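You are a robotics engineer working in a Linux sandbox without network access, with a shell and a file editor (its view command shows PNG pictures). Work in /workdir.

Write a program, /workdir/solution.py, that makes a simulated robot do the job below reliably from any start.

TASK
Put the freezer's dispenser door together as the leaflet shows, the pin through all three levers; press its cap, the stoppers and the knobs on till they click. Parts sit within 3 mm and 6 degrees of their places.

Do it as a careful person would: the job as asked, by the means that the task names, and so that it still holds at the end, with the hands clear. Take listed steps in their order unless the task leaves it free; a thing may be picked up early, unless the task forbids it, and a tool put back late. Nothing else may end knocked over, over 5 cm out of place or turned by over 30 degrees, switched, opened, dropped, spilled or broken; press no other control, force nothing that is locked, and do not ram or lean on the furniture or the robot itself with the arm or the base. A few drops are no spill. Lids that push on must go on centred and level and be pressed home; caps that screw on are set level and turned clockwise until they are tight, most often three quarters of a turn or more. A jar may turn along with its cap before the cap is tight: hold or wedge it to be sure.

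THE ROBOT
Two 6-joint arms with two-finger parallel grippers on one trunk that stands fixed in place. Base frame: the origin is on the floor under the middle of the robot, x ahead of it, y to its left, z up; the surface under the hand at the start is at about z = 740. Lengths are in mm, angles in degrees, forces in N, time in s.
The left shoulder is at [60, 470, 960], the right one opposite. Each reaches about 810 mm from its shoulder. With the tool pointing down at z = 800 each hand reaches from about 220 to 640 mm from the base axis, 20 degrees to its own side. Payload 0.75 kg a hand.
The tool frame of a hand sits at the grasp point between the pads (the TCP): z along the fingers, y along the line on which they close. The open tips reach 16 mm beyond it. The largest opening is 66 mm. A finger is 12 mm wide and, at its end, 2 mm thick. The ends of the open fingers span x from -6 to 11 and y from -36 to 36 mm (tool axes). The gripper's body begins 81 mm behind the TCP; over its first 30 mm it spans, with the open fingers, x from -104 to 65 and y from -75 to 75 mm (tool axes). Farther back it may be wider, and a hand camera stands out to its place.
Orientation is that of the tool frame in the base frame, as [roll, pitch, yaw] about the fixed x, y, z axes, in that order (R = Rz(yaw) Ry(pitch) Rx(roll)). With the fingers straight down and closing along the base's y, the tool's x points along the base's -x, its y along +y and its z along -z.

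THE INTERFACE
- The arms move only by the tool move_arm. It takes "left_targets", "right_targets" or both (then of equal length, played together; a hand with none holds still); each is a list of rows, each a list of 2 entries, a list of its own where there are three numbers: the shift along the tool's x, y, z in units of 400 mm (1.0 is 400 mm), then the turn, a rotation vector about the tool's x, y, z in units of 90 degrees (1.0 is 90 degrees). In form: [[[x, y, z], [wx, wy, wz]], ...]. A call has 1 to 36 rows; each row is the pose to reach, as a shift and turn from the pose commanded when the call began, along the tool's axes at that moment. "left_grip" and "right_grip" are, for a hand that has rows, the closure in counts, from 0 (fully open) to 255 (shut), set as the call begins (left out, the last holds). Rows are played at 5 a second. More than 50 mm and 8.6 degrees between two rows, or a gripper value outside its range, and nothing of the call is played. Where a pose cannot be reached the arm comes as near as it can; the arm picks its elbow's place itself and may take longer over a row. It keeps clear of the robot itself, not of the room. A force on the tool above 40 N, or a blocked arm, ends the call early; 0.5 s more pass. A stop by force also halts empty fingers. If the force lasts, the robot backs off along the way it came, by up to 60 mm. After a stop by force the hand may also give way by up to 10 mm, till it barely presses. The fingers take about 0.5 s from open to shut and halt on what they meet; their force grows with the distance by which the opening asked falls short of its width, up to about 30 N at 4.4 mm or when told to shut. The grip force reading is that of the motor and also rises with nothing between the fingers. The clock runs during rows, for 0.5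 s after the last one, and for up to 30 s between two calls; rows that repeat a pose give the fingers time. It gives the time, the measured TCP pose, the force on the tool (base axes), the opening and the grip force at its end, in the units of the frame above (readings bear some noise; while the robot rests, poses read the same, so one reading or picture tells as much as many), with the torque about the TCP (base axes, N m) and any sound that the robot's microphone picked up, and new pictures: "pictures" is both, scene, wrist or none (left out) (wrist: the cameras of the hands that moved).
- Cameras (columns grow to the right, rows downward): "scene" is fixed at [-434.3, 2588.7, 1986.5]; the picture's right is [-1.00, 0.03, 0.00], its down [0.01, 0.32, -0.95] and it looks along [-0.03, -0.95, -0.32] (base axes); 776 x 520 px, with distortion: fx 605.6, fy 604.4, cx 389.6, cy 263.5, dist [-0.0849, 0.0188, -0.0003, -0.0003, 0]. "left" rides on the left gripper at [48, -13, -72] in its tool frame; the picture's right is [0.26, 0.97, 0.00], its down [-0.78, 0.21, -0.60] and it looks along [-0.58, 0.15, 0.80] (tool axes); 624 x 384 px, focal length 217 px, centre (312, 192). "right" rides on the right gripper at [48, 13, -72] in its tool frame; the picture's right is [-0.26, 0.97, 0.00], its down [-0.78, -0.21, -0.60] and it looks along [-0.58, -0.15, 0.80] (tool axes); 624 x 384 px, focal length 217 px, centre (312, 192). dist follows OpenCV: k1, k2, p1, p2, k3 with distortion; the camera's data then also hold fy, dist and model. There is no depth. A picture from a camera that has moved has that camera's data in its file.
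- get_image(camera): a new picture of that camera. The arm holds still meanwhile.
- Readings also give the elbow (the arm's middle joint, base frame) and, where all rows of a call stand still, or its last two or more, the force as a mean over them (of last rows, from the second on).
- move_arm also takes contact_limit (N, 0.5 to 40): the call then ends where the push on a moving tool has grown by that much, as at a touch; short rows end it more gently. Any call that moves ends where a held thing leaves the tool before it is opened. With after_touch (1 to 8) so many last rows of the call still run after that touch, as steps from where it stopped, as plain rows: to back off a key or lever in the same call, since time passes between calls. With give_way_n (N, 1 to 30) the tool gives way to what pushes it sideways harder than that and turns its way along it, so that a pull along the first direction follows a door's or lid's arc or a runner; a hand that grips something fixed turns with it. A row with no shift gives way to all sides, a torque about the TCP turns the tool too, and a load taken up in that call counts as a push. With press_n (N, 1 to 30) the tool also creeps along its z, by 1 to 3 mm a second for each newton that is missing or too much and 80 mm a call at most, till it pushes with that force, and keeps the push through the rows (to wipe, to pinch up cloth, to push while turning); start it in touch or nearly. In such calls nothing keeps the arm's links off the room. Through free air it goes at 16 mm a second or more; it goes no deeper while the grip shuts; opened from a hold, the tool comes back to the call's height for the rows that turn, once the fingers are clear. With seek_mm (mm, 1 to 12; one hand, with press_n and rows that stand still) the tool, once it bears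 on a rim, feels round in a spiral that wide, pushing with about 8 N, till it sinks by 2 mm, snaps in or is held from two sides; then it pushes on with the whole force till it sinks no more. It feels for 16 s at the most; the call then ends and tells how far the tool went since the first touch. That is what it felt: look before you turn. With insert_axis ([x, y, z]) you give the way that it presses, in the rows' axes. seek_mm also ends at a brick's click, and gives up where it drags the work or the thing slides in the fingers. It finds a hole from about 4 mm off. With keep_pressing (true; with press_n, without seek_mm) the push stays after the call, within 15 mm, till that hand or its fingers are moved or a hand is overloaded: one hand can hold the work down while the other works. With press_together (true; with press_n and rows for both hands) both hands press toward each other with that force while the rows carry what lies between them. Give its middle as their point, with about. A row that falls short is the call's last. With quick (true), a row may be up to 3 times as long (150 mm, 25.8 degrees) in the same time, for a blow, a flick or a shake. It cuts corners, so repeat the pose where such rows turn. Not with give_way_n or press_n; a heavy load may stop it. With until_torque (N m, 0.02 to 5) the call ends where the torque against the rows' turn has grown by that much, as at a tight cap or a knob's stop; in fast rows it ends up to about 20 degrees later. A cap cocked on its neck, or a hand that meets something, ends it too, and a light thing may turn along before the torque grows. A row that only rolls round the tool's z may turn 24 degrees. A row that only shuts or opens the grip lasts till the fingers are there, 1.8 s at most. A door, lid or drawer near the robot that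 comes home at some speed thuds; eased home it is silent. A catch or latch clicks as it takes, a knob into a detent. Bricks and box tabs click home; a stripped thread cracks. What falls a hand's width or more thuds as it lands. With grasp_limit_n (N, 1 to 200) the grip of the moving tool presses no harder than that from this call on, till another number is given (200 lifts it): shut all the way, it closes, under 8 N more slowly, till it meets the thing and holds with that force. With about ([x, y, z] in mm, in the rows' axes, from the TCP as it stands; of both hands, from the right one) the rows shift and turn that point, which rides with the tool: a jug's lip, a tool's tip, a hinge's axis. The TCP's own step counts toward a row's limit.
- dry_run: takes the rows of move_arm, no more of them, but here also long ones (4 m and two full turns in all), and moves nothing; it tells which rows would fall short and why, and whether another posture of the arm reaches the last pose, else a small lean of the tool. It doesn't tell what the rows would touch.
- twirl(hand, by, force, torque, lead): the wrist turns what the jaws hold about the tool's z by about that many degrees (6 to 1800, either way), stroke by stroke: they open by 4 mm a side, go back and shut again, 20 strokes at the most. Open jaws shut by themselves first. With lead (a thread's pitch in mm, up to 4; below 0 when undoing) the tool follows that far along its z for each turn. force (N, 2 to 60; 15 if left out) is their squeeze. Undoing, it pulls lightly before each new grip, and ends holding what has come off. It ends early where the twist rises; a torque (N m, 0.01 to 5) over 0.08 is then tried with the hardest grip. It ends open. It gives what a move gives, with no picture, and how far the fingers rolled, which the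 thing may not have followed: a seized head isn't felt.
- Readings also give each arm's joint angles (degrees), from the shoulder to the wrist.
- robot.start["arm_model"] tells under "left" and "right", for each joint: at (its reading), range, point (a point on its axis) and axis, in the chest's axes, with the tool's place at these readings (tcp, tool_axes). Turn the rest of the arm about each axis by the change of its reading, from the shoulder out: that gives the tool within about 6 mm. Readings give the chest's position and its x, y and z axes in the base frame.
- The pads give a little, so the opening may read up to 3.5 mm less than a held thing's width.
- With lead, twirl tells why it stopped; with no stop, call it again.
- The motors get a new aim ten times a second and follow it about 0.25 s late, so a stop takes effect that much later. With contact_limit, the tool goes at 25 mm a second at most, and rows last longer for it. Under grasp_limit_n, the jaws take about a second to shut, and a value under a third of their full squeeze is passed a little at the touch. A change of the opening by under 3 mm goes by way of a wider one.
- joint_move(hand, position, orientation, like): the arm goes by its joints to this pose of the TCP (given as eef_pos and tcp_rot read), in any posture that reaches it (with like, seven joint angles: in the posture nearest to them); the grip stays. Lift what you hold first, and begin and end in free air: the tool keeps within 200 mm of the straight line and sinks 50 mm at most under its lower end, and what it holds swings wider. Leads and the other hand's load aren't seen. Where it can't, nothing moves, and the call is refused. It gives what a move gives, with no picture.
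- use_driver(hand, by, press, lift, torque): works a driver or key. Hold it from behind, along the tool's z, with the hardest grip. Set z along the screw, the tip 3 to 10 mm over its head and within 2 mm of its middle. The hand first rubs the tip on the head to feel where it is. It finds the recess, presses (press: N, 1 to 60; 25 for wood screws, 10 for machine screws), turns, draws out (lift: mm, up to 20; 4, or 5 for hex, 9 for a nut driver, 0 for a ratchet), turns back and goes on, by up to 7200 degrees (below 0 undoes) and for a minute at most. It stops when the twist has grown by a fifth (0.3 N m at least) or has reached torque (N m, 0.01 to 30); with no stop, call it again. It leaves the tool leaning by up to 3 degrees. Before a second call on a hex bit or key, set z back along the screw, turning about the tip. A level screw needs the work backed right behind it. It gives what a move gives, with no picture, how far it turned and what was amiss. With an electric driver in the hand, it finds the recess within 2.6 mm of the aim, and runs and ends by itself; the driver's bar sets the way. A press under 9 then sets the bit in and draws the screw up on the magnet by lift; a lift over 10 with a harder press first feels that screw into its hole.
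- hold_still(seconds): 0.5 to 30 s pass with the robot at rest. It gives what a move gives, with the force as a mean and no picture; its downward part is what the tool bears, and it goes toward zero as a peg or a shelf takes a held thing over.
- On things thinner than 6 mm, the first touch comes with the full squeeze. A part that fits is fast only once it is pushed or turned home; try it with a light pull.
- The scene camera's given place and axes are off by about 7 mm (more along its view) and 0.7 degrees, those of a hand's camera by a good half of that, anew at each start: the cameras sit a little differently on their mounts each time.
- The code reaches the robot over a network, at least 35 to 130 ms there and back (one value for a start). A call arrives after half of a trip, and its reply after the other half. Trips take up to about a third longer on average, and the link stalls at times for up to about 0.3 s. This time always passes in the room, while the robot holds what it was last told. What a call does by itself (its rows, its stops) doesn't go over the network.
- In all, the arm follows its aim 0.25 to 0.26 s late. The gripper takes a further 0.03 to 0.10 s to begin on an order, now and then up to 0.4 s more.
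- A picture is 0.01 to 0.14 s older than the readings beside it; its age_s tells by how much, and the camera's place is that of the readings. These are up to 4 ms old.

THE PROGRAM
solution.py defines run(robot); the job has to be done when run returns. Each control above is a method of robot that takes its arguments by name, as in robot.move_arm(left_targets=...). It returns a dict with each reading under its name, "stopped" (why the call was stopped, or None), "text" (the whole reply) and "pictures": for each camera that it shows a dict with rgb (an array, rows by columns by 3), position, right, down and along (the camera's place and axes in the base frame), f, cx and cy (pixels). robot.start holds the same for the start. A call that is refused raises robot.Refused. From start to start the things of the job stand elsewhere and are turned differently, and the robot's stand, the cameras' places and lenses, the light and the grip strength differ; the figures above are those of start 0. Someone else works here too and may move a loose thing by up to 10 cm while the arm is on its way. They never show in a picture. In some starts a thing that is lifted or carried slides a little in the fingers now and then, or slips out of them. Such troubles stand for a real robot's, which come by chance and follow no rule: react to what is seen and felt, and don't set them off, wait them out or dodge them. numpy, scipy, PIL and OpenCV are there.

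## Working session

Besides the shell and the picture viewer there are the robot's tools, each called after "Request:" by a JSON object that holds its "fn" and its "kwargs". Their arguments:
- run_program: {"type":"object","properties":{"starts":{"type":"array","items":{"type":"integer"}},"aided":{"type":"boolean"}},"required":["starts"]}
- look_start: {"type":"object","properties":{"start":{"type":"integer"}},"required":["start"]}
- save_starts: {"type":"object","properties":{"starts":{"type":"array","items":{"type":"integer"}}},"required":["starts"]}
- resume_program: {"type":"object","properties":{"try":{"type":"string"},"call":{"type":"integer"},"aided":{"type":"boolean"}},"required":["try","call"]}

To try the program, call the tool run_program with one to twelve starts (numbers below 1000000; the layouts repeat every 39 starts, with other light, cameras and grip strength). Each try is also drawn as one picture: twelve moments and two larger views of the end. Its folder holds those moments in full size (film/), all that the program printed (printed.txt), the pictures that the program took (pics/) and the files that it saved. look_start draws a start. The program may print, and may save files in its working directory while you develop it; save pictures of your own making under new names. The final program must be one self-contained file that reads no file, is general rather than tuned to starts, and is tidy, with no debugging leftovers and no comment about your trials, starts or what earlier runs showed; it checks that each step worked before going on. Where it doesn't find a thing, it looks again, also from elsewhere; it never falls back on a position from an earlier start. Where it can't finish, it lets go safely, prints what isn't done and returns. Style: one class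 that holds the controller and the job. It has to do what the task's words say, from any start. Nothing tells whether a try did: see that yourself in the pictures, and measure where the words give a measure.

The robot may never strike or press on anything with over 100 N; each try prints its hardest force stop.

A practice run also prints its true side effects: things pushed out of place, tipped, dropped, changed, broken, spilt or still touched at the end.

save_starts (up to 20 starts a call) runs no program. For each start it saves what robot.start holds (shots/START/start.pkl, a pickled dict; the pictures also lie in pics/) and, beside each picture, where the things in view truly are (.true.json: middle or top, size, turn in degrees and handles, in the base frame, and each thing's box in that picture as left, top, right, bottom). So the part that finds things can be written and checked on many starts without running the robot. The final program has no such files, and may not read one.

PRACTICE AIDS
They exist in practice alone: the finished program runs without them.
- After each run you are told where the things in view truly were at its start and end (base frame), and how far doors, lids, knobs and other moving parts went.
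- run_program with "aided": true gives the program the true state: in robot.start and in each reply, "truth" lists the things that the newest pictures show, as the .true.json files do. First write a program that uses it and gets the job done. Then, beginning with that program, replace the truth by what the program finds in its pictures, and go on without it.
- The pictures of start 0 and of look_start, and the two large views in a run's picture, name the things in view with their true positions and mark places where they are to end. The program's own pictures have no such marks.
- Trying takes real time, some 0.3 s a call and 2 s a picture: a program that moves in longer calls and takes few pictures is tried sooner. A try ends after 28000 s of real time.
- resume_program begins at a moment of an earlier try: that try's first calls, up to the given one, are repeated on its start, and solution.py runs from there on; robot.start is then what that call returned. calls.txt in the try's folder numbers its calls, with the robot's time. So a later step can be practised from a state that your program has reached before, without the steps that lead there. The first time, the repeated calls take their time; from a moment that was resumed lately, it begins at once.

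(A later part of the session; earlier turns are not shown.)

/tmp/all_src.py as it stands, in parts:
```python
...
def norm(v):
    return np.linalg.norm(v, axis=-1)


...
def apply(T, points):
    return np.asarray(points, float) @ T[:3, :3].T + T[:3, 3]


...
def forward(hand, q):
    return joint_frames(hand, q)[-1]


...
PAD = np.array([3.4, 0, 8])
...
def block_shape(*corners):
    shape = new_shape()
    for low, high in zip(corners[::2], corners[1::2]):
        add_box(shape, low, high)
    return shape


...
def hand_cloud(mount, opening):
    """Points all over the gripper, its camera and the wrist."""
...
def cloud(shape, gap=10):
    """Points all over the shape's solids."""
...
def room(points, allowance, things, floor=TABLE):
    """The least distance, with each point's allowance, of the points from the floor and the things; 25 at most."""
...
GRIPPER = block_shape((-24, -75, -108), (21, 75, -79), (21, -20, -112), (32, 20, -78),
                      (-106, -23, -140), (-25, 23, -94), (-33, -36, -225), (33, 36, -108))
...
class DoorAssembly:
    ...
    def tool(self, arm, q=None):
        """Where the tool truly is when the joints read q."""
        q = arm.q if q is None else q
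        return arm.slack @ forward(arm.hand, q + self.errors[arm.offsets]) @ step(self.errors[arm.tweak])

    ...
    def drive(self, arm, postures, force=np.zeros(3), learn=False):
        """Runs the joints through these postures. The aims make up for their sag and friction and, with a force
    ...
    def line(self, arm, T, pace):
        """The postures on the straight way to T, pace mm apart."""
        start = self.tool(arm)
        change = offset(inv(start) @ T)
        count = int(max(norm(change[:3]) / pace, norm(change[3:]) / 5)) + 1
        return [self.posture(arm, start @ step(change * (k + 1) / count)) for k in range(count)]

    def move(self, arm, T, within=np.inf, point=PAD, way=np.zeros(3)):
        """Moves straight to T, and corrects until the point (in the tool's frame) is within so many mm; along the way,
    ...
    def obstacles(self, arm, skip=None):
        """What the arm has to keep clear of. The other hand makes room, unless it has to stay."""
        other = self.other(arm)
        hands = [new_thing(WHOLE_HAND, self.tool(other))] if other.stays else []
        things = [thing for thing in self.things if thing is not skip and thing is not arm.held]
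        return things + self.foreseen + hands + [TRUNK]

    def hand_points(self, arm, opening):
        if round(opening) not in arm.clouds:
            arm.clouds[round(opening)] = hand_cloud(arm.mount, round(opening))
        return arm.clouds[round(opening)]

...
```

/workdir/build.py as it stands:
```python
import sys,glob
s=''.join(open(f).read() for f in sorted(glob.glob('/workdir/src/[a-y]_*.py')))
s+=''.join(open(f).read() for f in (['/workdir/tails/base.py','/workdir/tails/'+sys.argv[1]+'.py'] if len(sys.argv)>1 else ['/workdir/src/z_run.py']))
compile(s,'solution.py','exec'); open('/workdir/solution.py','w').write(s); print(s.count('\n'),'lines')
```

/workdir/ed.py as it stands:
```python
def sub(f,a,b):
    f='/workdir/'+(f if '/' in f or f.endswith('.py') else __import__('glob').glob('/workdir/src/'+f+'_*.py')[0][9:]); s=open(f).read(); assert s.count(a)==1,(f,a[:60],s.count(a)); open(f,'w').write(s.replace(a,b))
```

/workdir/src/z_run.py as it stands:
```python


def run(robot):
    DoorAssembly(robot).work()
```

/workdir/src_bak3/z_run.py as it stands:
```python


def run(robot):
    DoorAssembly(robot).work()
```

```bash
cd /workdir && cp -r src src_bak4 && cat > /tmp/e1.py <<'EOF'
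from ed import sub
sub('c', '''def hand_cloud(mount, opening):
    """Points all over the gripper, its camera and the wrist."""
    points = [cloud(GRIPPER, 13), apply(mount, cloud(block_shape((-9, -10.5, -16), (9, 10.5, 1))))]
    tip = np.array([(-3, 0, 16), (-3, 2, 16), (8.4, 2, 16), (8.4, 0, 16)])
    knuckle = np.array([(-33, 7, -53), (-33, 29, -53), (23, 29, -53), (23, 3, -53)])
    finger = [tip + share * (knuckle - tip) for share in np.linspace(0, 1, 10)]
    finger += [[(28, y, -47), (18, y, -68), (-26, y, -68)] for y in (3, 16, 29)]
''','''def hand_cloud(mount, opening, gap):
    """Points all over the gripper, its camera and the wrist, about gap apart."""
    points = [cloud(GRIPPER, gap), apply(mount, cloud(block_shape((-9, -10.5, -16), (9, 10.5, 1)), 0.7 * gap))]
    tip = np.array([(-3, 0, 16), (-3, 2, 16), (8.4, 2, 16), (8.4, 0, 16)])
    knuckle = np.array([(-33, 7, -53), (-33, 29, -53), (23, 29, -53), (23, 3, -53)])
    finger = [tip + share * (knuckle - tip) for share in np.linspace(0, 1, 130 // gap)]
    finger += [[(28, y, -47), (18, y, -68), (-26, y, -68)] for y in np.linspace(3, 29, 40 // gap)]
''')
sub('e', '''    def hand_points(self, arm, opening):
        if round(opening) not in arm.clouds:
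            arm.clouds[round(opening)] = hand_cloud(arm.mount, round(opening))
        return arm.clouds[round(opening)]

    def gap(self, arm, T, opening, skip=None):
        """How much room the hand has at T, up to 25 mm; the fingertips count as 4 mm farther off."""
        points = self.hand_points(arm, opening)
        return room(apply(T, points), (points[:, 2] / 10 + 3).clip(0, 4), self.obstacles(arm, skip))
''','''    def hand_points(self, arm, opening, spacing=13):
        key = round(opening), spacing
        if key not in arm.clouds:
            arm.clouds[key] = hand_cloud(arm.mount, *key)
        return arm.clouds[key]

    def gap(self, arm, T, opening, skip=None):
        """How much room the hand has at T, up to 25 mm; the fingertips count as 4 mm farther off."""
        for spacing in (13, 4):
            points = self.hand_points(arm, opening, spacing)
            points, allowance = apply(T, points), (points[:, 2] / 10 + 3).clip(0, 4)
            least = room(points, allowance, self.obstacles(arm, skip), 0)
            if not 0 < least < 8:
                break
        return min(least, room(points, allowance, []))
''')
sub('e', '''        for attempt in range(8):
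            if not self.drive(arm, self.line(arm, T, 10), learn=True):
                raise RuntimeError("the arm was held up")
            miss = apply(self.tool(arm), point) - apply(T, point)
            if norm(miss - way * (miss @ way) * 2 / 3) < within + 0.08 * attempt:
                break
        return norm(miss)
''','''        lag = arm.lag.copy()
        for attempt in range(8):
            if not self.drive(arm, self.line(arm, T, 10), learn=True):
                raise RuntimeError("the arm was held up")
            miss = apply(self.tool(arm), point) - apply(T, point)
            if norm(miss - way * (miss @ way) * 2 / 3) < within + 0.08 * attempt:
                break
            if attempt and norm(miss) > 14 - 3 * min(attempt, 3):
                arm.lag = lag
                self.drive(arm, [arm.q])
                break
        return norm(miss)
''')
EOF
python /tmp/e1.py && cat > /tmp/mv.py <<'EOF'
from dev import *
# how the miss of move() shrinks: from logged moves (distance of reached from last posture), in free air
for run in sorted(glob.glob('runs/022_*')):
    L=pickle.load(open(run+'/log.pkl','rb')); out=[]; prev=None; seq=[]
    for m in L['moves']:
        if m['force'].any() or len(m['path'])==0: prev=None; continue
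        g=forward(m['hand'],m['path'][-1]); e=norm(apply(g,PAD)-apply(forward(m['hand'],m['q']),PAD))
        if prev is not None and norm((prev-g)[:3,3])<0.05: seq.append(e)
        else:
            if len(seq)>1: out.append(seq)
            seq=[e]
        prev=g
    bad=[np.round(s,1).tolist() for s in out if any(e>14-3*min(k,3) for k,e in enumerate(s) if k)]
    print(run,len(out),'mean len %.1f'%np.mean([len(s) for s in out]),bad)
EOF
OMP_NUM_THREADS=1 PYTHONPATH=. python /tmp/mv.py
```

```text
Traceback (most recent call last):
  File "/tmp/mv.py", line 1, in <module>
    from dev import *
  File "/workdir/dev.py", line 3, in <module>
    _s=''.join(open(_f).read() for _f in sorted(glob.glob('/workdir/src/[a-y]_*.py'))); open('/tmp/all_src.py','w').write(_s); exec(compile(_s,'/tmp/all_src.py','exec'))
                                                                                                                               ~~~~^^^^^^^^^^^^^^^^^^^^^^^^^^^^^^^^^^^^^^
  File "/tmp/all_src.py", line 4, in <module>
    import cv2
ModuleNotFoundError: No module named 'cv2'
```

```bash
cd /workdir && echo $PYTHONPATH; cp /tmp/mv.py mv2.py; OMP_NUM_THREADS=1 python mv2.py
```

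```text
  File "/workdir/mv2.py", line 6, in <module>
    if m['force'].any() or len(m['path'])==0: prev=None; continue
       ^^^^^^^^^^^^^^
AttributeError: 'NoneType' object has no attribute 'any'
```

```bash
cd /workdir && sed -i "s/if m\['force'\].any() or/if (m['force'] is not None and m['force'].any()) or/" mv2.py && OMP_NUM_THREADS=1 python mv2.py && (OMP_NUM_THREADS=1 python fake.py start15 start26 start5 > /tmp/f1.txt & OMP_NUM_THREADS=1 python fake.py start19 start28 start34 > /tmp/f2.txt; wait; cat /tmp/f1.txt /tmp/f2.txt)
```

```text
runs/022_start41 49 mean len 3.1 []
runs/022_start46 32 mean len 3.4 [[4.0, 3.2, 3.0, 5.0, 1.0]]
runs/022_start47 38 mean len 3.1 []
runs/022_start48 41 mean len 3.3 []
runs/022_start49 37 mean len 3.2 []
runs/022_start50 30 mean len 3.0 [[4.7, 1.3, 4.4, 4.7, 5.9, 3.1, 1.6, 0.9]]
start15 vpR22(-0.88)>L0 vL0 vL2 sL10 sR3 lL0 lL0 lL10>R0 pR5 cL3 kR4 kR3 kR1 margin 1.7 5 87s
start26 vcR11>rL17(4.5)>pR23(-0.02)>L1 vR0 vR3 sL3 sR2 lL0 lL2 lL9>R0 pR4 cL3 kR1 kR0 kR0 margin 1.2 49 123s
start5 vsL15>L0 vL0 vL3 sL2 sR8 lL0 lL0 lR1 pR5 cL3 kR4 kR2 kL1 margin 1.2 5 81s
start19 vsL10>pR21(1.58)>R0 vL9 vL9>R0 sL4 sR2 lL1 lL4 lL9>R0 pR4 cL3 kR2 kR2 kR0 margin 1.1 22 95s
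start28 vrR24(-1.2)>L0 vL0 vL1 sR11>L2 sR8 lL0 lL0 lL10>R1 pR5 cL3 kL1 kR2 kR1 margin 1.1 5 80s
start34 vL1 vL3 vL9>R0 sR1 sR2 lL0 lR2 lR4 pR4 cL4 kL5 kR1 kR0 margin 8.1 306 104s
```

```bash
cd /workdir && cat > /tmp/e1.py <<'EOF'
from ed import sub
sub('e', '''            if norm(miss - way * (miss @ way) * 2 / 3) < within + 0.08 * attempt:
                break
            if attempt and norm(miss) > 14 - 3 * min(attempt, 3):
                arm.lag = lag
                self.drive(arm, [arm.q])
                break
        return norm(miss)
''','''            if norm(miss - way * (miss @ way) * 2 / 3) < within + 0.08 * attempt:
                break
            if attempt and norm(miss) > 9 or attempt == 7:
                arm.lag = lag                           # something is in the way, so nothing was learnt
                self.drive(arm, [arm.q])
                break
        return norm(miss)
''')
sub('g', "if scores.max() == -np.inf or gap < -4:", "if scores.max() == -np.inf or gap < 1.5:")
sub('g', "least=gap - 1.5,", "least=min(1, gap - 1.5),")
EOF
python /tmp/e1.py && python build.py full
```

```text
1946 lines
```

Request:
{"fn": "run_program", "kwargs": {"starts": [81,82,84,88,90,92,94,95], "aided": true}}

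```text
start 81: the program ran to its end; ended at 947 s after 545 calls; force stops 0; side effects: none; picture: runs/024_start81/film.png
truly, at the start (base frame, mm): draw valve middle [402.0, 167.0, 784.0], turned 110.0 degrees; draw lever middle [397.0, -2.0, 785.0], turned -180.0 degrees; twist valve middle [688.0, 238.0, 784.0], turned 176.0 degrees; draw lever middle [553.0, 110.0, 785.0], turned 175.0 degrees; draw valve middle [663.0, 184.0, 784.0], turned 17.0 degrees; draw lever middle [479.0, 343.0, 785.0], turned 146.0 degrees; pivot pin middle [395.0, -326.0, 762.0], turned 0.0 degrees; lever knob middle [348.0, -263.0, 761.0], turned -16.0 degrees; lever knob middle [667.0, -453.0, 761.0], turned -67.0 degrees; lever knob middle [620.0, -295.0, 761.0], turned 108.0 degrees; prime stopper middle [626.0, -141.0, 764.0], turned 65.0 degrees; prime stopper middle [577.0, -336.0, 764.0], turned 122.0 degrees; pin cap middle [380.0, -191.0, 752.0], turned -163.0 degrees; dispenser door middle [519.0, -100.0, 809.0], turned -90.0 degrees
truly, at the end (base frame, mm): draw valve middle [520.0, -156.0, 828.0], turned 45.0 degrees; draw lever middle [501.0, -46.0, 891.0], turned -90.0 degrees; twist valve middle [520.0, -100.0, 828.0], turned 123.0 degrees; draw lever middle [501.0, -156.0, 891.0], turned -90.0 degrees; draw valve middle [520.0, -46.0, 828.0], turned -23.0 degrees; draw lever middle [502.0, -100.0, 891.0], turned -90.0 degrees; pivot pin middle [486.0, -105.0, 857.0], turned 0.0 degrees; lever knob middle [493.0, -46.0, 942.0], turned 36.0 degrees; lever knob middle [494.0, -100.0, 942.0], turned -28.0 degrees; lever knob middle [493.0, -156.0, 942.0], turned 127.0 degrees; prime stopper middle [528.0, -184.0, 840.0], turned 57.0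 degrees; prime stopper middle [528.0, -16.0, 840.0], turned 166.0 degrees; pin cap middle [486.0, -10.0, 857.0], turned 0.0 degrees; dispenser door middle [519.0, -100.0, 809.0], turned -90.0 degrees
The door is put together.
off: 1 0 1 0 0 1 2 1 1 1 1 0 1
calls 545 pics 116 cpu 145

start 82: the program ran to its end; ended at 2190 s after 1312 calls; force stops 0; side effects: none; picture: runs/024_start82/film.png
truly, at the start (base frame, mm): draw valve middle [532.0, 318.0, 784.0], turned -63.0 degrees; draw lever middle [410.0, 174.0, 785.0], turned -158.0 degrees; twist valve middle [480.0, 130.0, 784.0], turned 163.0 degrees; draw lever middle [425.0, 352.0, 785.0], turned 66.0 degrees; draw valve middle [653.0, 278.0, 784.0], turned 50.0 degrees; draw lever middle [587.0, -2.0, 785.0], turned -168.0 degrees; pivot pin middle [345.0, -326.0, 762.0], turned 0.0 degrees; lever knob middle [300.0, -238.0, 761.0], turned -100.0 degrees; lever knob middle [632.0, -389.0, 761.0], turned 110.0 degrees; prime stopper middle [344.0, -172.0, 764.0], turned -22.0 degrees; pin cap middle [289.0, 1.0, 752.0], turned -109.0 degrees; dispenser door middle [469.0, -100.0, 809.0], turned -90.0 degrees
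truly, at the end (base frame, mm): draw valve middle [470.0, -154.0, 828.0], turned -162.0 degrees; draw lever middle [451.0, -44.0, 891.0], turned -90.0 degrees; twist valve middle [470.0, -99.0, 828.0], turned 115.0 degrees; draw lever middle [452.0, -99.0, 891.0], turned -90.0 degrees; draw valve middle [470.0, -45.0, 828.0], turned 2.0 degrees; draw lever middle [452.0, -155.0, 891.0], turned -90.0 degrees; pivot pin middle [436.0, -105.0, 857.0], turned -180.0 degrees; lever knob middle [443.0, -44.0, 942.0], turned -170.0 degrees; lever knob middle [444.0, -99.0, 942.0], turned -27.0 degrees; lever knob middle [444.0, -155.0, 942.0], turned 117.0 degrees; prime stopper middle [478.0, -16.0, 840.0], turned -145.0 degrees; prime stopper middle [478.0, -184.0, 840.0], turned 9.0 degrees; dispenser door middle [469.0, -100.0, 809.0], turned -90.0 degrees
right valve: the part slipped out of the fingers
right valve: the fingers missed the part
left stopper: the part doesn't go in
pin: the fingers missed the part
cream knob: the part doesn't go in
cream knob: the part doesn't go in
pink knob: the fingers missed the part
The door is put together.
off: 0 1 1 0 0 1 2 2 1 1 1 1 0
calls 1312 pics 237 cpu 340

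start 84: the program ran to its end; ended at 1082 s after 624 calls; force stops 0; side effects: none; picture: runs/024_start84/film.png
truly, at the start (base frame, mm): draw valve middle [611.0, 366.0, 784.0], turned 117.0 degrees; draw lever middle [495.0, 230.0, 785.0], turned 68.0 degrees; twist valve middle [358.0, 143.0, 784.0], turned 73.0 degrees; draw lever middle [387.0, 305.0, 785.0], turned -163.0 degrees; draw valve middle [386.0, -40.0, 784.0], turned 149.0 degrees; draw lever middle [623.0, 141.0, 785.0], turned 144.0 degrees; pivot pin middle [346.0, -226.0, 762.0], turned 0.0 degrees; lever knob middle [714.0, -233.0, 761.0], turned -50.0 degrees; lever knob middle [404.0, -166.0, 761.0], turned 41.0 degrees; lever knob middle [563.0, -375.0, 761.0], turned -80.0 degrees; prime stopper middle [582.0, -95.0, 764.0], turned 31.0 degrees; prime stopper middle [610.0, 49.0, 764.0], turned 96.0 degrees; pin cap middle [318.0, -81.0, 752.0], turned -33.0 degrees; dispenser door middle [469.0, 0.0, 809.0], turned -90.0 degrees
truly, at the end (base frame, mm): draw valve middle [471.0, 55.0, 828.0], turned 92.0 degrees; draw lever middle [452.0, 0.0, 891.0], turned -90.0 degrees; twist valve middle [471.0, 0.0, 828.0], turned 57.0 degrees; draw lever middle [452.0, 55.0, 891.0], turned -90.0 degrees; draw valve middle [471.0, -55.0, 828.0], turned -164.0 degrees; draw lever middle [453.0, -55.0, 891.0], turned -90.0 degrees; pivot pin middle [436.0, -4.0, 857.0], turned 0.0 degrees; lever knob middle [444.0, 55.0, 942.0], turned -19.0 degrees; lever knob middle [444.0, 0.0, 942.0], turned 60.0 degrees; prime stopper middle [479.0, -84.0, 840.0], turned 58.0 degrees; prime stopper middle [478.0, 84.0, 840.0], turned 48.0 degrees; pin cap middle [436.0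, 91.0, 857.0], turned -180.0 degrees
cap: the part isn't where it was
The door is put together.
off: 1 1 1 0 1 2 2 3 1 1 0 0 1
calls 624 pics 133 cpu 178

start 88: the program ran to its end; ended at 1024 s after 596 calls; force stops 0; side effects: none; picture: runs/024_start88/film.png
truly, at the start (base frame, mm): draw valve middle [367.0, 280.0, 784.0], turned 127.0 degrees; draw lever middle [400.0, 219.0, 785.0], turned -47.0 degrees; twist valve middle [358.0, 358.0, 784.0], turned -73.0 degrees; draw lever middle [366.0, 57.0, 785.0], turned 148.0 degrees; draw valve middle [613.0, 405.0, 784.0], turned -58.0 degrees; draw lever middle [646.0, 477.0, 785.0], turned -55.0 degrees; pivot pin middle [395.0, -176.0, 762.0], turned 0.0 degrees; lever knob middle [493.0, -166.0, 761.0], turned 0.0 degrees; lever knob middle [637.0, -296.0, 761.0], turned -169.0 degrees; lever knob middle [440.0, -300.0, 761.0], turned -67.0 degrees; prime stopper middle [660.0, -155.0, 764.0], turned 109.0 degrees; prime stopper middle [648.0, -340.0, 764.0], turned 97.0 degrees; pin cap middle [611.0, 323.0, 752.0], turned 111.0 degrees; dispenser door middle [519.0, 50.0, 809.0], turned -90.0 degrees
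truly, at the end (base frame, mm): draw valve middle [521.0, -5.0, 828.0], turned 127.0 degrees; draw lever middle [502.0, 50.0, 891.0], turned -90.0 degrees; twist valve middle [521.0, 50.0, 828.0], turned -96.0 degrees; draw lever middle [502.0, -6.0, 891.0], turned -90.0 degrees; draw valve middle [520.0, 105.0, 828.0], turned -72.0 degrees; draw lever middle [502.0, 105.0, 891.0], turned -90.0 degrees; pivot pin middle [486.0, 45.0, 857.0], turned 0.0 degrees; lever knob middle [494.0, 105.0, 942.0], turned 140.0 degrees; lever knob middle [494.0, 50.0, 942.0], turned -161.0 degrees; lever knob middle [494.0, -6.0, 942.0], turned 22.0 degrees; prime stopper middle [528.0, 134.0, 840.0], turned -87.0 degrees; pin cap middle [486.0, 140.0, 857.0], turned -180.0 degrees
cream knob: the part isn't where it was
The door is put together.
off: 0 1 1 0 0 2 2 2 1 1 0 0 1
calls 596 pics 133 cpu 177

start 90: the program ran to its end; ended at 984 s after 572 calls; force stops 0; side effects: none; picture: runs/024_start90/film.png
truly, at the start (base frame, mm): draw valve middle [318.0, 107.0, 784.0], turned -108.0 degrees; draw lever middle [578.0, 187.0, 785.0], turned -20.0 degrees; twist valve middle [428.0, 63.0, 784.0], turned 31.0 degrees; draw lever middle [471.0, 158.0, 785.0], turned -114.0 degrees; draw valve middle [532.0, 92.0, 784.0], turned 136.0 degrees; draw lever middle [596.0, -94.0, 785.0], turned -174.0 degrees; pivot pin middle [345.0, -376.0, 762.0], turned 0.0 degrees; lever knob middle [418.0, -445.0, 761.0], turned 84.0 degrees; lever knob middle [598.0, -164.0, 761.0], turned -28.0 degrees; lever knob middle [572.0, -292.0, 761.0], turned 0.0 degrees; prime stopper middle [683.0, -364.0, 764.0], turned 169.0 degrees; prime stopper middle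 [393.0, -404.0, 764.0], turned 97.0 degrees; pin cap middle [497.0, 226.0, 752.0], turned -72.0 degrees; dispenser door middle [469.0, -150.0, 809.0], turned -90.0 degrees
truly, at the end (base frame, mm): draw valve middle [470.0, -94.0, 828.0], turned -107.0 degrees; draw lever middle [451.0, -95.0, 891.0], turned -90.0 degrees; twist valve middle [470.0, -149.0, 828.0], turned -1.0 degrees; draw lever middle [452.0, -204.0, 891.0], turned -90.0 degrees; draw valve middle [470.0, -205.0, 828.0], turned -136.0 degrees; draw lever middle [451.0, -150.0, 891.0], turned -90.0 degrees; pivot pin middle [436.0, -155.0, 857.0], turned 0.0 degrees; lever knob middle [443.0, -95.0, 942.0], turned 125.0 degrees; lever knob middle [443.0, -150.0, 942.0], turned -18.0 degrees; lever knob middle [444.0, -205.0, 942.0], turned 15.0 degrees; prime stopper middle [478.0, -234.0, 840.0], turned -135.0 degrees; prime stopper middle [478.0, -66.0, 840.0], turned 153.0 degrees; pin cap middle [436.0, -60.0, 857.0], turned 0.0 degrees; dispenser door middle [469.0, -150.0, 809.0], turned -90.0 degrees
The door is put together.
off: 1 1 0 0 0 1 1 2 1 1 1 1 0
calls 572 pics 114 cpu 174

start 92: the program ran to its end; ended at 1154 s after 664 calls; force stops 0; side effects: none; picture: runs/024_start92/film.png
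truly, at the start (base frame, mm): draw valve middle [390.0, 289.0, 784.0], turned -59.0 degrees; draw lever middle [491.0, 382.0, 785.0], turned 73.0 degrees; twist valve middle [612.0, 341.0, 784.0], turned 115.0 degrees; draw lever middle [494.0, 281.0, 785.0], turned 113.0 degrees; draw valve middle [513.0, 194.0, 784.0], turned -9.0 degrees; draw lever middle [342.0, -112.0, 785.0], turned -179.0 degrees; pivot pin middle [345.0, -276.0, 762.0], turned 0.0 degrees; lever knob middle [588.0, -362.0, 761.0], turned 16.0 degrees; lever knob middle [601.0, 88.0, 761.0], turned -37.0 degrees; prime stopper middle [299.0, -14.0, 764.0], turned -58.0 degrees; prime stopper middle [646.0, -341.0, 764.0], turned 83.0 degrees; pin cap middle [456.0, 148.0, 752.0], turned 76.0 degrees; dispenser door middle [469.0, -50.0, 809.0], turned -90.0 degrees
truly, at the end (base frame, mm): draw valve middle [471.0, -106.0, 828.0], turned -4.0 degrees; draw lever middle [452.0, -50.0, 891.0], turned -90.0 degrees; twist valve middle [471.0, -51.0, 828.0], turned 68.0 degrees; draw lever middle [452.0, -106.0, 891.0], turned -90.0 degrees; draw valve middle [470.0, 5.0, 828.0], turned -42.0 degrees; draw lever middle [451.0, 4.0, 891.0], turned -90.0 degrees; pivot pin middle [436.0, -55.0, 857.0], turned 0.0 degrees; lever knob middle [443.0, 4.0, 942.0], turned 51.0 degrees; lever knob middle [444.0, -106.0, 942.0], turned -75.0 degrees; prime stopper middle [478.0, 34.0, 840.0], turned -75.0 degrees; prime stopper middle [478.0, -134.0, 840.0], turned 155.0 degrees; pin cap middle [436.0, 40.0, 858.0], turned -180.0 degrees
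middle lever: the part isn't where it was
The door is put together.
off: 0 1 1 0 0 1 2 2 1 0 1 0 1
calls 664 pics 133 cpu 212

start 94: the program ran to its end; ended at 1267 s after 668 calls; force stops 0; side effects: none; picture: runs/024_start94/film.png
truly, at the start (base frame, mm): draw valve middle [661.0, 215.0, 784.0], turned 56.0 degrees; draw lever middle [416.0, 148.0, 785.0], turned -48.0 degrees; twist valve middle [436.0, 273.0, 784.0], turned 42.0 degrees; draw lever middle [438.0, 61.0, 785.0], turned -22.0 degrees; draw valve middle [570.0, -101.0, 784.0], turned 148.0 degrees; draw lever middle [372.0, -129.0, 785.0], turned -148.0 degrees; pivot pin middle [345.0, -376.0, 762.0], turned 0.0 degrees; lever knob middle [443.0, -377.0, 761.0], turned 19.0 degrees; lever knob middle [390.0, -540.0, 761.0], turned -134.0 degrees; lever knob middle [571.0, -279.0, 761.0], turned -163.0 degrees; prime stopper middle [615.0, -211.0, 764.0], turned -17.0 degrees; pin cap middle [272.0, -167.0, 752.0], turned 17.0 degrees; dispenser door middle [469.0, -150.0, 809.0], turned -90.0 degrees
truly, at the end (base frame, mm): draw valve middle [470.0, -205.0, 828.0], turned -7.0 degrees; twist valve middle [470.0, -150.0, 828.0], turned -30.0 degrees; draw valve middle [470.0, -95.0, 828.0], turned 169.0 degrees; draw lever middle [372.0, -129.0, 785.0], turned -148.0 degrees; pivot pin middle [345.0, -376.0, 762.0], turned 0.0 degrees; lever knob middle [443.0, -377.0, 761.0], turned 19.0 degrees; lever knob middle [390.0, -540.0, 761.0], turned -134.0 degrees; lever knob middle [571.0, -279.0, 761.0], turned -163.0 degrees; prime stopper middle [478.0, -66.0, 840.0], turned 30.0 degrees; prime stopper middle [431.0, -701.0, 764.0], turned -106.0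 degrees; dispenser door middle [469.0, -150.0, 809.0], turned -90.0 degrees
right valve: the part slipped out of the fingers
left stopper: the fingers missed the part
right stopper: the fingers missed the part
right stopper: the fingers missed the part
right stopper: the fingers missed the part
right stopper: the part isn't to be seen
right stopper: no hand can get at the part
right stopper: the part isn't where it was
Not done: right stopper, left lever, middle lever, right lever, pin, cap, cream knob, pink knob, brown knob
off: 0 0 0 0 ? ? ? ? ? ? ? ? ?
calls 668 pics 189 cpu 280

start 95: the program ran to its end; ended at 964 s after 531 calls; force stops 0; side effects: none; picture: runs/024_start95/film.png
truly, at the start (base frame, mm): draw valve middle [270.0, 239.0, 784.0], turned 131.0 degrees; draw lever middle [304.0, -69.0, 785.0], turned 56.0 degrees; twist valve middle [498.0, 12.0, 784.0], turned 139.0 degrees; draw lever middle [283.0, 104.0, 785.0], turned 25.0 degrees; draw valve middle [290.0, 296.0, 784.0], turned 83.0 degrees; draw lever middle [334.0, 235.0, 785.0], turned 34.0 degrees; pivot pin middle [295.0, -226.0, 762.0], turned 0.0 degrees; lever knob middle [524.0, -66.0, 761.0], turned -131.0 degrees; lever knob middle [521.0, -247.0, 761.0], turned 133.0 degrees; prime stopper middle [586.0, -169.0, 764.0], turned -74.0 degrees; prime stopper middle [355.0, -290.0, 764.0], turned -28.0 degrees; pin cap middle [536.0, 139.0, 752.0], turned 23.0 degrees; dispenser door middle [419.0, 0.0, 809.0], turned -90.0 degrees
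truly, at the end (base frame, mm): draw valve middle [420.0, 56.0, 828.0], turned 115.0 degrees; draw lever middle [402.0, -55.0, 891.0], turned -90.0 degrees; twist valve middle [421.0, 0.0, 828.0], turned 83.0 degrees; draw lever middle [402.0, 1.0, 891.0], turned -89.0 degrees; draw valve middle [421.0, -55.0, 828.0], turned 35.0 degrees; draw lever middle [402.0, 56.0, 891.0], turned -90.0 degrees; pivot pin middle [386.0, -5.0, 857.0], turned 0.0 degrees; lever knob middle [394.0, 56.0, 942.0], turned 81.0 degrees; lever knob middle [394.0, 1.0, 942.0], turned 178.0 degrees; lever knob middle [394.0, -55.0, 942.0], turned -178.0 degrees; prime stopper middle [428.0, 84.0, 840.0], turned -33.0 degrees; prime stopper middle [428.0, -84.0, 840.0], turned -123.0 degrees; pin cap middle [386.0, 90.0, 857.0], turned -180.0 degrees; ring binder middle [720.0, -580.0, 899.0], turned -90.0 degrees
The door is put together.
off: 1 1 1 0 0 2 2 2 1 1 1 1 0
calls 531 pics 116 cpu 170
```

```bash
cd /workdir && grep -E "PLAN|GRIP|RELAY|RECOVER|FOUND|RESULT" runs/024_start94/notes.txt | cut -c1-260
```

```text
[53] FOUND door(467,-153) leaf(672,-92) foot(672,-92) bloc(804,-742) bloc(644,-740) hold(489,-413) crad(339,-387) valv(662,210) valv(438,271) valv(568,-105) stop(612,-216) stop(568,-589) pin(342,-280) cap(269,-167) knob(437,-379) knob(382,-543) knob(566,-283) 
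[53] PLAN white right 0.42 [ 568.1 -105.1] tilt 20.06 lean 0.1 head 40.05 gap 19.01 [-11.8 -10.   42.3]
[62] GRIP 22.9 [-0.4 -0.2 -0.8  0.  -0.3 -0.1] [-6.1, -5.4, 0.9] [37.4 51.  55.8 -2.5 50.8 -4.8]
[87] RESULT left valve [ 0.1  0.1 -0.6 -0.7  0.6  0. ] False
[87] PLAN blue left 9.15 [438.4 271. ] tilt 10.11 lean 0.11 head -23.92 gap 25 [-7.2  3.1 44.3]
[96] GRIP 23.0 [-0.8 -1.  -0.5 -0.  -0.2  0.4] [3.4, -1.0, 0.2] [-27.1  21.2 108.5  -0.2  41.1  -4.9]
[98] RELAY [292. -40. 740.] up 1.0
[108] PLAN blue right 0.15 [292. -40.] tilt 10.0 lean 0.0 head 64.0 gap 25 [-3.4 -7.  44.3]
[116] GRIP 22.9 [ 0.3 -0.9 -0.9  0.1  0.1 -0.1] [0.8, 4.2, 0.2] [63.9 30.7 91.9 -4.  45.2 -1.8]
[141] RESULT middle valve [ 0.2  0.1 -0.7 -0.3  0.8  0. ] False
[141] PLAN white left 9.73 [661.9 209.8] tilt 19.91 lean -0.02 head -24.01 gap 25 [-14.    6.2  42.3]
[148] GRIP 22.6 [-0.4 -0.   1.  -0.1 -0.2  0.1] [-5.1, 1.2, 0.7] [-22.   61.5  35.   -1.9  64.5   1.2]
[150] RELAY [340.  56. 740.] up 1.0
[159] PLAN white right 0.14 [340.  56.] tilt 10.0 lean 0.0 head 64.0 gap 25 [-3.4 -7.  44.3]
[166] GRIP 22.7 [-0.3 -0.4  0.1 -0.1  0.2  0.1] [-3.1, -6.2, 1.0] [64.  52.5 51.3 -3.9 64.2 -1.4]
[167] RECOVER
[201] FOUND door(467,-153) leaf(672,-100) foot(672,-100) bloc(754,-739) hold(488,-413) crad(338,-387) valv(339,56) stop(611,-216) stop(568,-588) pin(340,-279) cap(268,-167) knob(437,-379) knob(381,-542) knob(566,-283) leve(431,44) leve(405,135) leve(361,-116)
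[201] PLAN white right 0.14 [338.8  55.7] tilt 10.02 lean 0.17 head 64.12 gap 25 [-3.3 -7.1 44.3]
[212] GRIP 22.5 [-0.7 -0.5  0.9  0.1 -0.1  0.1] [-1.2, -1.5, 1.7] [64.2 52.3 51.7 -4.  63.7 -1.3]
[242] RESULT right valve [ 0.   0.   0.1 -0.3  0.2  0. ] False
[242] PLAN red right 1.43 [ 567.7 -588.3] tilt 10.0 lean -0.02 head -8.01 gap 25 [-7.7  1.1 44.3]
[264] GRIP 0.3 [-1.   6.3  1.4 -1.7 -0.3  0.8] [-0.5, 0.1, 1.1] [-11.2  40.5  83.1  -1.   44.1  -6.1]
[266] RECOVER
[299] FOUND door(467,-153) leaf(672,-100) foot(672,-100) bloc(754,-742) hold(488,-413) crad(338,-387) stop(611,-216) stop(692,-601L) pin(340,-279) cap(268,-167) knob(437,-380) knob(381,-542) knob(566,-283) leve(431,44) leve(405,136) leve(361,-117)
[299] PLAN red right 1.47 [ 611.5 -216.2] tilt 10.02 lean -0.04 head 23.98 gap 25 [-7.2 -3.2 44.3]
[306] GRIP 16.7 [-0.7  0.7  0.3 -0.1 -0.1  0.1] [-7.2, -5.3, 1.5] [27.1 58.8 46.9 -4.7 62.   1.8]
[340] RESULT left stopper [ 0.1  0.3 -0.2 -0.5  0.1  0. ] True
[340] PLAN red right 11.67 [ 692.3 -601. ] tilt 32.0 lean -0.0 head 175.93 gap 7.83 [-23.8   1.7  38.2]
[362] GRIP 29.8 [ 1.7 -7.9  2.2  2.8  1.1  1.2] [-6.5, 0.5, 4.8] [-12.8  47.3  83.4  26.5  17.7 142. ]
[363] RECOVER
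[397] FOUND door(467,-153) leaf(672,-96) foot(672,-96) bloc(754,-742) hold(488,-413) crad(338,-387) stop(706,-595L) pin(340,-279) cap(268,-167) knob(437,-380) knob(381,-541) knob(566,-283) leve(405,135) leve(431,44) leve(361,-116)
[397] PLAN red right 13.02 [ 706.1 -595. ] tilt 42.01 lean 0.0 head -171.17 gap 3.55 [ 0.  0. 45.]
[417] GRIP 29.6 [ 6.1 -1.2  0.2  0.2  1.4  1.7] [-0.8, -0.2, -0.2] [-16.4  50.9  81.2  63.7  19.5  93.9]
[418] RECOVER
[453] FOUND door(467,-153) leaf(672,-92) foot(672,-92) bloc(754,-742) hold(489,-413) crad(339,-387) stop(706,-596L) pin(340,-279) cap(268,-166) knob(437,-380) knob(381,-541) knob(567,-282) leve(362,-116) leve(430,44) leve(405,135)
[453] PLAN red right 14.17 [ 706.3 -595.6] tilt 12.01 lean 0.0 head -171.72 gap 5.17 [-9.3 -1.3 44. ]
[468] GRIP 16.7 [-0.4  0.1 -1.5 -0.   0.   0.2] [11.6, -1.8, 0.1] [-12.1  61.5  47.6   2.   58.  153.4]
[470] RELAY [ 388. -664.  740.] up 1.0
[483] PLAN red right 1.78 [ 388. -664.] tilt 10.0 lean 0.0 head -32.0 gap 25 [-6.6  4.1 44.3]
[498] GRIP 29.7 [-20.1  -0.8 -11.5  -1.9  -4.1   1.3] [1.4, -0.4, -0.1] [-29.4  19.4 119.5  -1.1  24.8  -0.5]
[499] RECOVER
[532] FOUND door(467,-153) leaf(672,-96) foot(672,-96) bloc(754,-742) hold(488,-413) crad(338,-387) pin(340,-279) cap(269,-167) knob(437,-380) knob(381,-542) knob(566,-283) leve(405,135) leve(431,44) leve(361,-117) bloc(420,-704)
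[566] FOUND door(467,-153) leaf(672,-100) foot(672,-100) bloc(760,-742) hold(488,-413) crad(339,-388) pin(341,-280) cap(269,-166) knob(437,-380) knob(381,-542) knob(565,-284) leve(431,44) leve(404,135) leve(361,-116) bloc(420,-708)
[566] RECOVER
[598] FOUND door(467,-153) leaf(672,-92) foot(672,-92) bloc(754,-742) hold(488,-413) crad(338,-387) pin(340,-279) cap(268,-167) knob(437,-380) knob(381,-542) knob(566,-283) leve(405,135) leve(361,-117) leve(431,44) bloc(420,-706)
[632] FOUND door(467,-153) leaf(672,-92) foot(672,-92) bloc(760,-742) hold(488,-414) crad(339,-387) stop(510,-381L) pin(341,-280) cap(268,-166) knob(437,-380) knob(381,-542) knob(566,-283) leve(431,44) leve(404,135) leve(361,-117) bloc(420,-706)
[632] RECOVER
[664] FOUND door(467,-153) leaf(672,-96) foot(672,-96) bloc(754,-742) hold(488,-413) crad(338,-387) stop(424,-742L) pin(340,-279) cap(268,-166) knob(437,-380) knob(381,-542) knob(566,-283) leve(405,136) leve(361,-116) leve(431,44)
[664] PLAN red right 12.25 [ 424.5 -742.5] tilt 22.0 lean 0.0 head 98.24 gap 8.56 [-2.4 16.7 41.7]
```

```bash
cd /workdir && grep -E "PLAN|GRIP|RELAY|RECOVER|FOUND|RESULT" runs/024_start82/notes.txt | cut -c1-200; cat fv.py cv.py
```

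```text
[53] FOUND door(466,-98) leaf(692,-28) foot(692,-28) bloc(762,-678) hold(491,-358) crad(341,-334) valv(649,280) valv(475,132) valv(527,320) stop(340,-170) stop(545,-425) pin(342,-226) cap(284,3) knob(
[53] PLAN white left 1.17 [648.8 280.4] tilt 29.99 lean -0.02 head -16.0 gap 25 [-21.6   6.2  39. ]
[61] GRIP 22.9 [ 0.7  0.1  0.4  0.1 -0.1  0. ] [-7.0, 2.0, 0.9] [-16.9  43.5  73.   -2.3  32.6  -3.8]
[87] RESULT left valve [ 0.1 -0.1 -0.6  0.8  0.7  0. ] False
[87] PLAN blue left 3.25 [474.7 132.3] tilt 39.92 lean -0.09 head -16.01 gap 25 [-27.7   8.   34.5]
[94] GRIP 22.1 [-1.   0.2  1.5  0.1  0.  -0.4] [-5.0, 3.4, 1.4] [-44.5  30.6 102.4  57.7  20.5 -84.6]
[120] RESULT middle valve [ 0.2 -0.1 -0.7  0.7  0.9  0. ] False
[120] PLAN white left 9.15 [526.7 320.4] tilt 9.94 lean 0.01 head -16.0 gap 25 [-7.5  2.1 44.3]
[126] GRIP 22.7 [-1.6 -0.5 -0.1  0.2 -0.3  0.2] [-3.0, 2.5, 0.5] [-16.5  30.8  91.3  -3.9  46.5  -2.3]
[128] RELAY [340.  56. 740.] up 1.0
[137] PLAN white right 0.15 [340.  56.] tilt 10.0 lean 0.0 head 64.0 gap 25 [-3.4 -7.  44.3]
[147] GRIP 22.3 [-0.8  0.9  0.9  0.3  0.  -0.4] [-3.5, -7.4, 0.4] [62.1 52.  52.2 -0.6 64.5  1.1]
[148] RECOVER
[182] FOUND door(466,-98) leaf(692,-32) foot(692,-32) bloc(764,-678) hold(492,-358) crad(342,-334) valv(339,54) stop(545,-425) stop(341,-170) pin(342,-227) cap(285,3) knob(297,-237) knob(687,-541) kno
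[182] PLAN white right 0.15 [339.   54.5] tilt 9.89 lean 0.04 head 64.02 gap 25 [-3.4 -7.  44.3]
[191] GRIP 35.8 [ -8.4   0.2 -16.4  -0.   -1.9  -0.2] [-0.2, -0.4, -3.2] [62.  49.5 53.7 -0.1 63.6  1. ]
[192] RECOVER
[225] FOUND door(466,-98) leaf(692,-32) foot(692,-32) bloc(764,-678) hold(491,-358) crad(342,-334) valv(339,54) stop(341,-170) stop(545,-425) pin(342,-226) cap(285,3) knob(296,-237) knob(687,-541) kno
[225] PLAN white right 0.17 [339.1  54.5] tilt 9.89 lean 0.04 head 88.03 gap 25 [-0.2 -7.7 44.3]
[234] GRIP 22.6 [-0.6 -0.5  1.   0.1  0.1 -0.1] [5.5, 8.6, -0.1] [ 60.6  52.   52.3   4.3  65.5 -25.7]
[272] RESULT right valve [ 0.2  0.1 -1.1 -0.4  1.   0. ] False
[272] PLAN red right 1.41 [ 544.8 -425. ] tilt 9.97 lean -0.04 head 7.97 gap 25 [-7.7 -1.1 44.3]
[285] GRIP 16.7 [ 0.4  0.8 -0.2 -0.2  0.   0.1] [-4.7, -0.3, 2.2] [ 5.1 34.4 94.2  0.5 39.9 -0. ]
[394] RECOVER
[427] RELAY [292. -64. 740.] up 1.0
[440] PLAN red left 2.34 [292. -64.] tilt 20.0 lean 0.0 head -64.0 gap 23.72 [-6.7 13.8 42.3]
[448] GRIP 16.5 [-0.8  0.2 -0.  -0.  -0.   0.3] [-1.7, 4.0, 2.6] [-65.6  45.4  74.   -2.6  39.6  -4.1]
[469] RESULT left stopper [ 0.  -0.1 -0.1 -0.   0.2  0. ] True
[469] PLAN red right 1.82 [ 341.  -169.9] tilt 10.04 lean 0.01 head 48.01 gap 25 [-5.2 -5.8 44.3]
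[478] GRIP 16.4 [ 0.   0.2  0.5 -0.2  0.1  0.4] [-3.5, -4.5, 1.2] [ 46.8  24.1 114.2  -0.3  30.2   2.5]
[503] RESULT right stopper [-0.   0.3 -0.7 -0.4  0.   0. ] True
[503] PLAN steel left 0.63 [400.2 191.2] tilt 20.1 lean 0.09 head -99.75 gap 25 [ 2.6 15.3 42.3]
[511] GRIP 11.1 [ 0.5  0.2  0.6 -0.1  0.1  0.3] [-2.8, 2.3, 1.8] [-30.5  30.7 103.5 -32.7  41.1  89.3]
[535] RESULT left lever [-0.1 -0.3  0.   0.   0.1 -0.2] False
[535] PLAN steel left 3.69 [435.4 348.1] tilt 40.11 lean -0.28 head 124.15 gap 25 [ 16.1 -24.1  34.4]
[545] GRIP 11.1 [-0.6 -0.1 -1.   0.1  0.1  0.2] [1.3, -1.2, 0.1] [ -26.3   46.1   80.9   14.7   88.5 -157.7]
[574] RESULT middle lever [-1.8  0.2 -0.2 -0.2 -0.2 -0.8] False
[574] PLAN steel right 12.19 [579.5  15.9] tilt 40.04 lean -0.01 head 74.19 gap 9.17 [ -4.2 -14.8  42.3]
[590] GRIP 10.7 [-8.3 -1.9 -7.5  0.3  0.1  0. ] [6.0, 4.0, 1.6] [ 36.   69.2  27.8  28.7  51.5 -45.9]
[612] RESULT right lever [ 0.3 -0.8 -0.4 -0.  -0.1 -0.7] False
[612] PLAN steel right 4.26 [ 341.9 -226.4] tilt 19.88 lean -0.08 head -89.98 gap 11.0 [  0.1 -15.3  42.3]
[634] GRIP 20.2 [ 8.9 -0.3  2.2 -0.1  2.1  0.2] [-1.4, -0.7, 2.7] [  9.3  19.4 134.9  45.9  29.3  61.8]
[635] RECOVER
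[669] FOUND door(466,-99) leaf(692,-32) foot(692,-32) bloc(762,-678) hold(491,-359) crad(342,-334) pin(342,-227) cap(285,3) knob(296,-237) knob(686,-541) knob(628,-388)
[669] PLAN steel right 5.1 [ 342.1 -226.9] tilt 30.86 lean -24.08 head -131.09 gap 11.65 [ 17.3 -15.3  38.6]
[680] GRIP 6.8 [ 0.4 -0.5 -0.   0.1  0.  -0.1] [0.4, 0.1, -0.5] [  6.6  29.4 117.1  26.5  57.2  85.2]
[740] RESULT pin [-0.  -0.  -0.2  0.2 -0.1 -0. ] False
[740] PLAN green left 3.64 [284.7   2.7] tilt 20.0 lean -0.0 head -64.0 gap 8.98 [-6.7 13.8 42.3]
[749] GRIP 18.2 [-0.2  0.5  0.1  0.1  0.   0.1] [1.3, -3.0, -0.1] [-63.1  38.6  94.5  -4.1  25.9  -0.8]
[779] RESULT cap [ 0.1 -0.  -2.8 -0.1  0.3 -0. ] True
[779] PLAN cream right 0.0 [ 296.1 -237.3] tilt 10.03 lean 0.01 head 51.46 gap 25 [-4.9 -6.1 44.3]
[795] GRIP 22.8 [-0.8 -0.2  0.2  0.1 -0.1 -0.2] [-2.6, -1.7, 3.6] [ 44.   16.2 132.6   2.1  19.5  -6.4]
[916] RECOVER
[1035] RECOVER
[1098] RESULT cream knob [-0.1 -0.8  0.1 -0.4 -0.3  0. ] True
[1098] PLAN pink right 0.25 [ 685.8 -541. ] tilt 19.99 lean -0.0 head -8.44 gap 11.39 [-15.2   2.3  42.3]
[1107] GRIP 37.7 [ 6.8  6.4  7.9 -2.1  0.9  1.1] [-1.0, -0.3, 2.1] [-6.3 56.9 55.9  1.4 46.6  5.4]
[1108] RECOVER
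[1142] FOUND door(465,-99) leaf(692,-24) foot(692,-24) bloc(762,-678) hold(492,-359) crad(342,-335) knob(688,-540) knob(629,-388)
[1142] PLAN pink right 0.35 [ 687.9 -540.2] tilt 19.99 lean 0.01 head -31.25 gap 23.76 [-13.2   8.   42.3]
[1153] GRIP 23.1 [-0.2  0.7  0.3 -0.2 -0.1  0.3] [-3.1, -0.6, 2.6] [ -3.5  58.3  51.3 -11.8  51.6  37. ]
[1181] RESULT pink knob [-0.4 -0.   0.7 -0.   0.1  0. ] True
[1181] PLAN brown right 0.0 [ 628.7 -388.1] tilt 10.04 lean -0.03 head 7.19 gap 25 [-7.8 -1.  44.3]
[1195] GRIP 22.4 [ 3.   0.9  0.6 -0.3  0.6  0. ] [-3.1, 0.0, 0.4] [ 8.2 50.6 65.4 -0.3 53.1  4.4]
[1284] RESULT brown knob [-0.5 -0.4 -1.1 -0.  -0.1 -0. ] True
# fv.py RUN FROM TO [scale cols]: pictures with their fits
from dev import *
L=pickle.load(open(glob.glob('runs/*'+sys.argv[1])[0]+'/log.pkl','rb')); a,b=map(int,sys.argv[2:4]); sc=float(sys.argv[4]) if len(sys.argv)>4 else 1.4; ims=[]
for p in L['pics']:
    if a<=p['n']<=b:
        v=new_view(p,p['camera'],finger_hulls(p['mount'],p['opening'])); v.rgb=p['rgb']
        ims.append(label(draw(v,[(sh,v.camera@T) for sh,T in p.get('fits',[])],sc,(112,40,512,384)),'%d %s'%(p['n'],p['hand'])))
tile(ims,int(sys.argv[5]) if len(sys.argv)>5 else 3)
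# cv.py RUN x y z [n]: crops round a point from the best views
from dev import *
L,V=load_views(glob.glob('runs/*'+sys.argv[1])[0]); P=np.array(list(map(float,sys.argv[2:5]))); ims=[]; half=float(sys.argv[6]) if len(sys.argv)>6 else 70
for v in sorted(V,key=lambda v:norm(v.camera[:3,3]-P)):
    l=apply(inv(v.camera),P[None])
    if uncovered(v,l)[0]:
        c=project(v,l)[0]; r=v.f*half/l[0,2]; M=np.array([[-r/160,0,c[0]+r],[0,-r/160,c[1]+r]])
        ims.append(label(cv2.warpAffine(v.rgb[:,:,::-1].copy(),M,(320,320),flags=cv2.WARP_INVERSE_MAP|cv2.INTER_CUBIC),'%d %s %d'%(v.n,v.hand,norm(l[0]))))
tile(ims[:int(sys.argv[5]) if len(sys.argv)>5 else 8],4)
```

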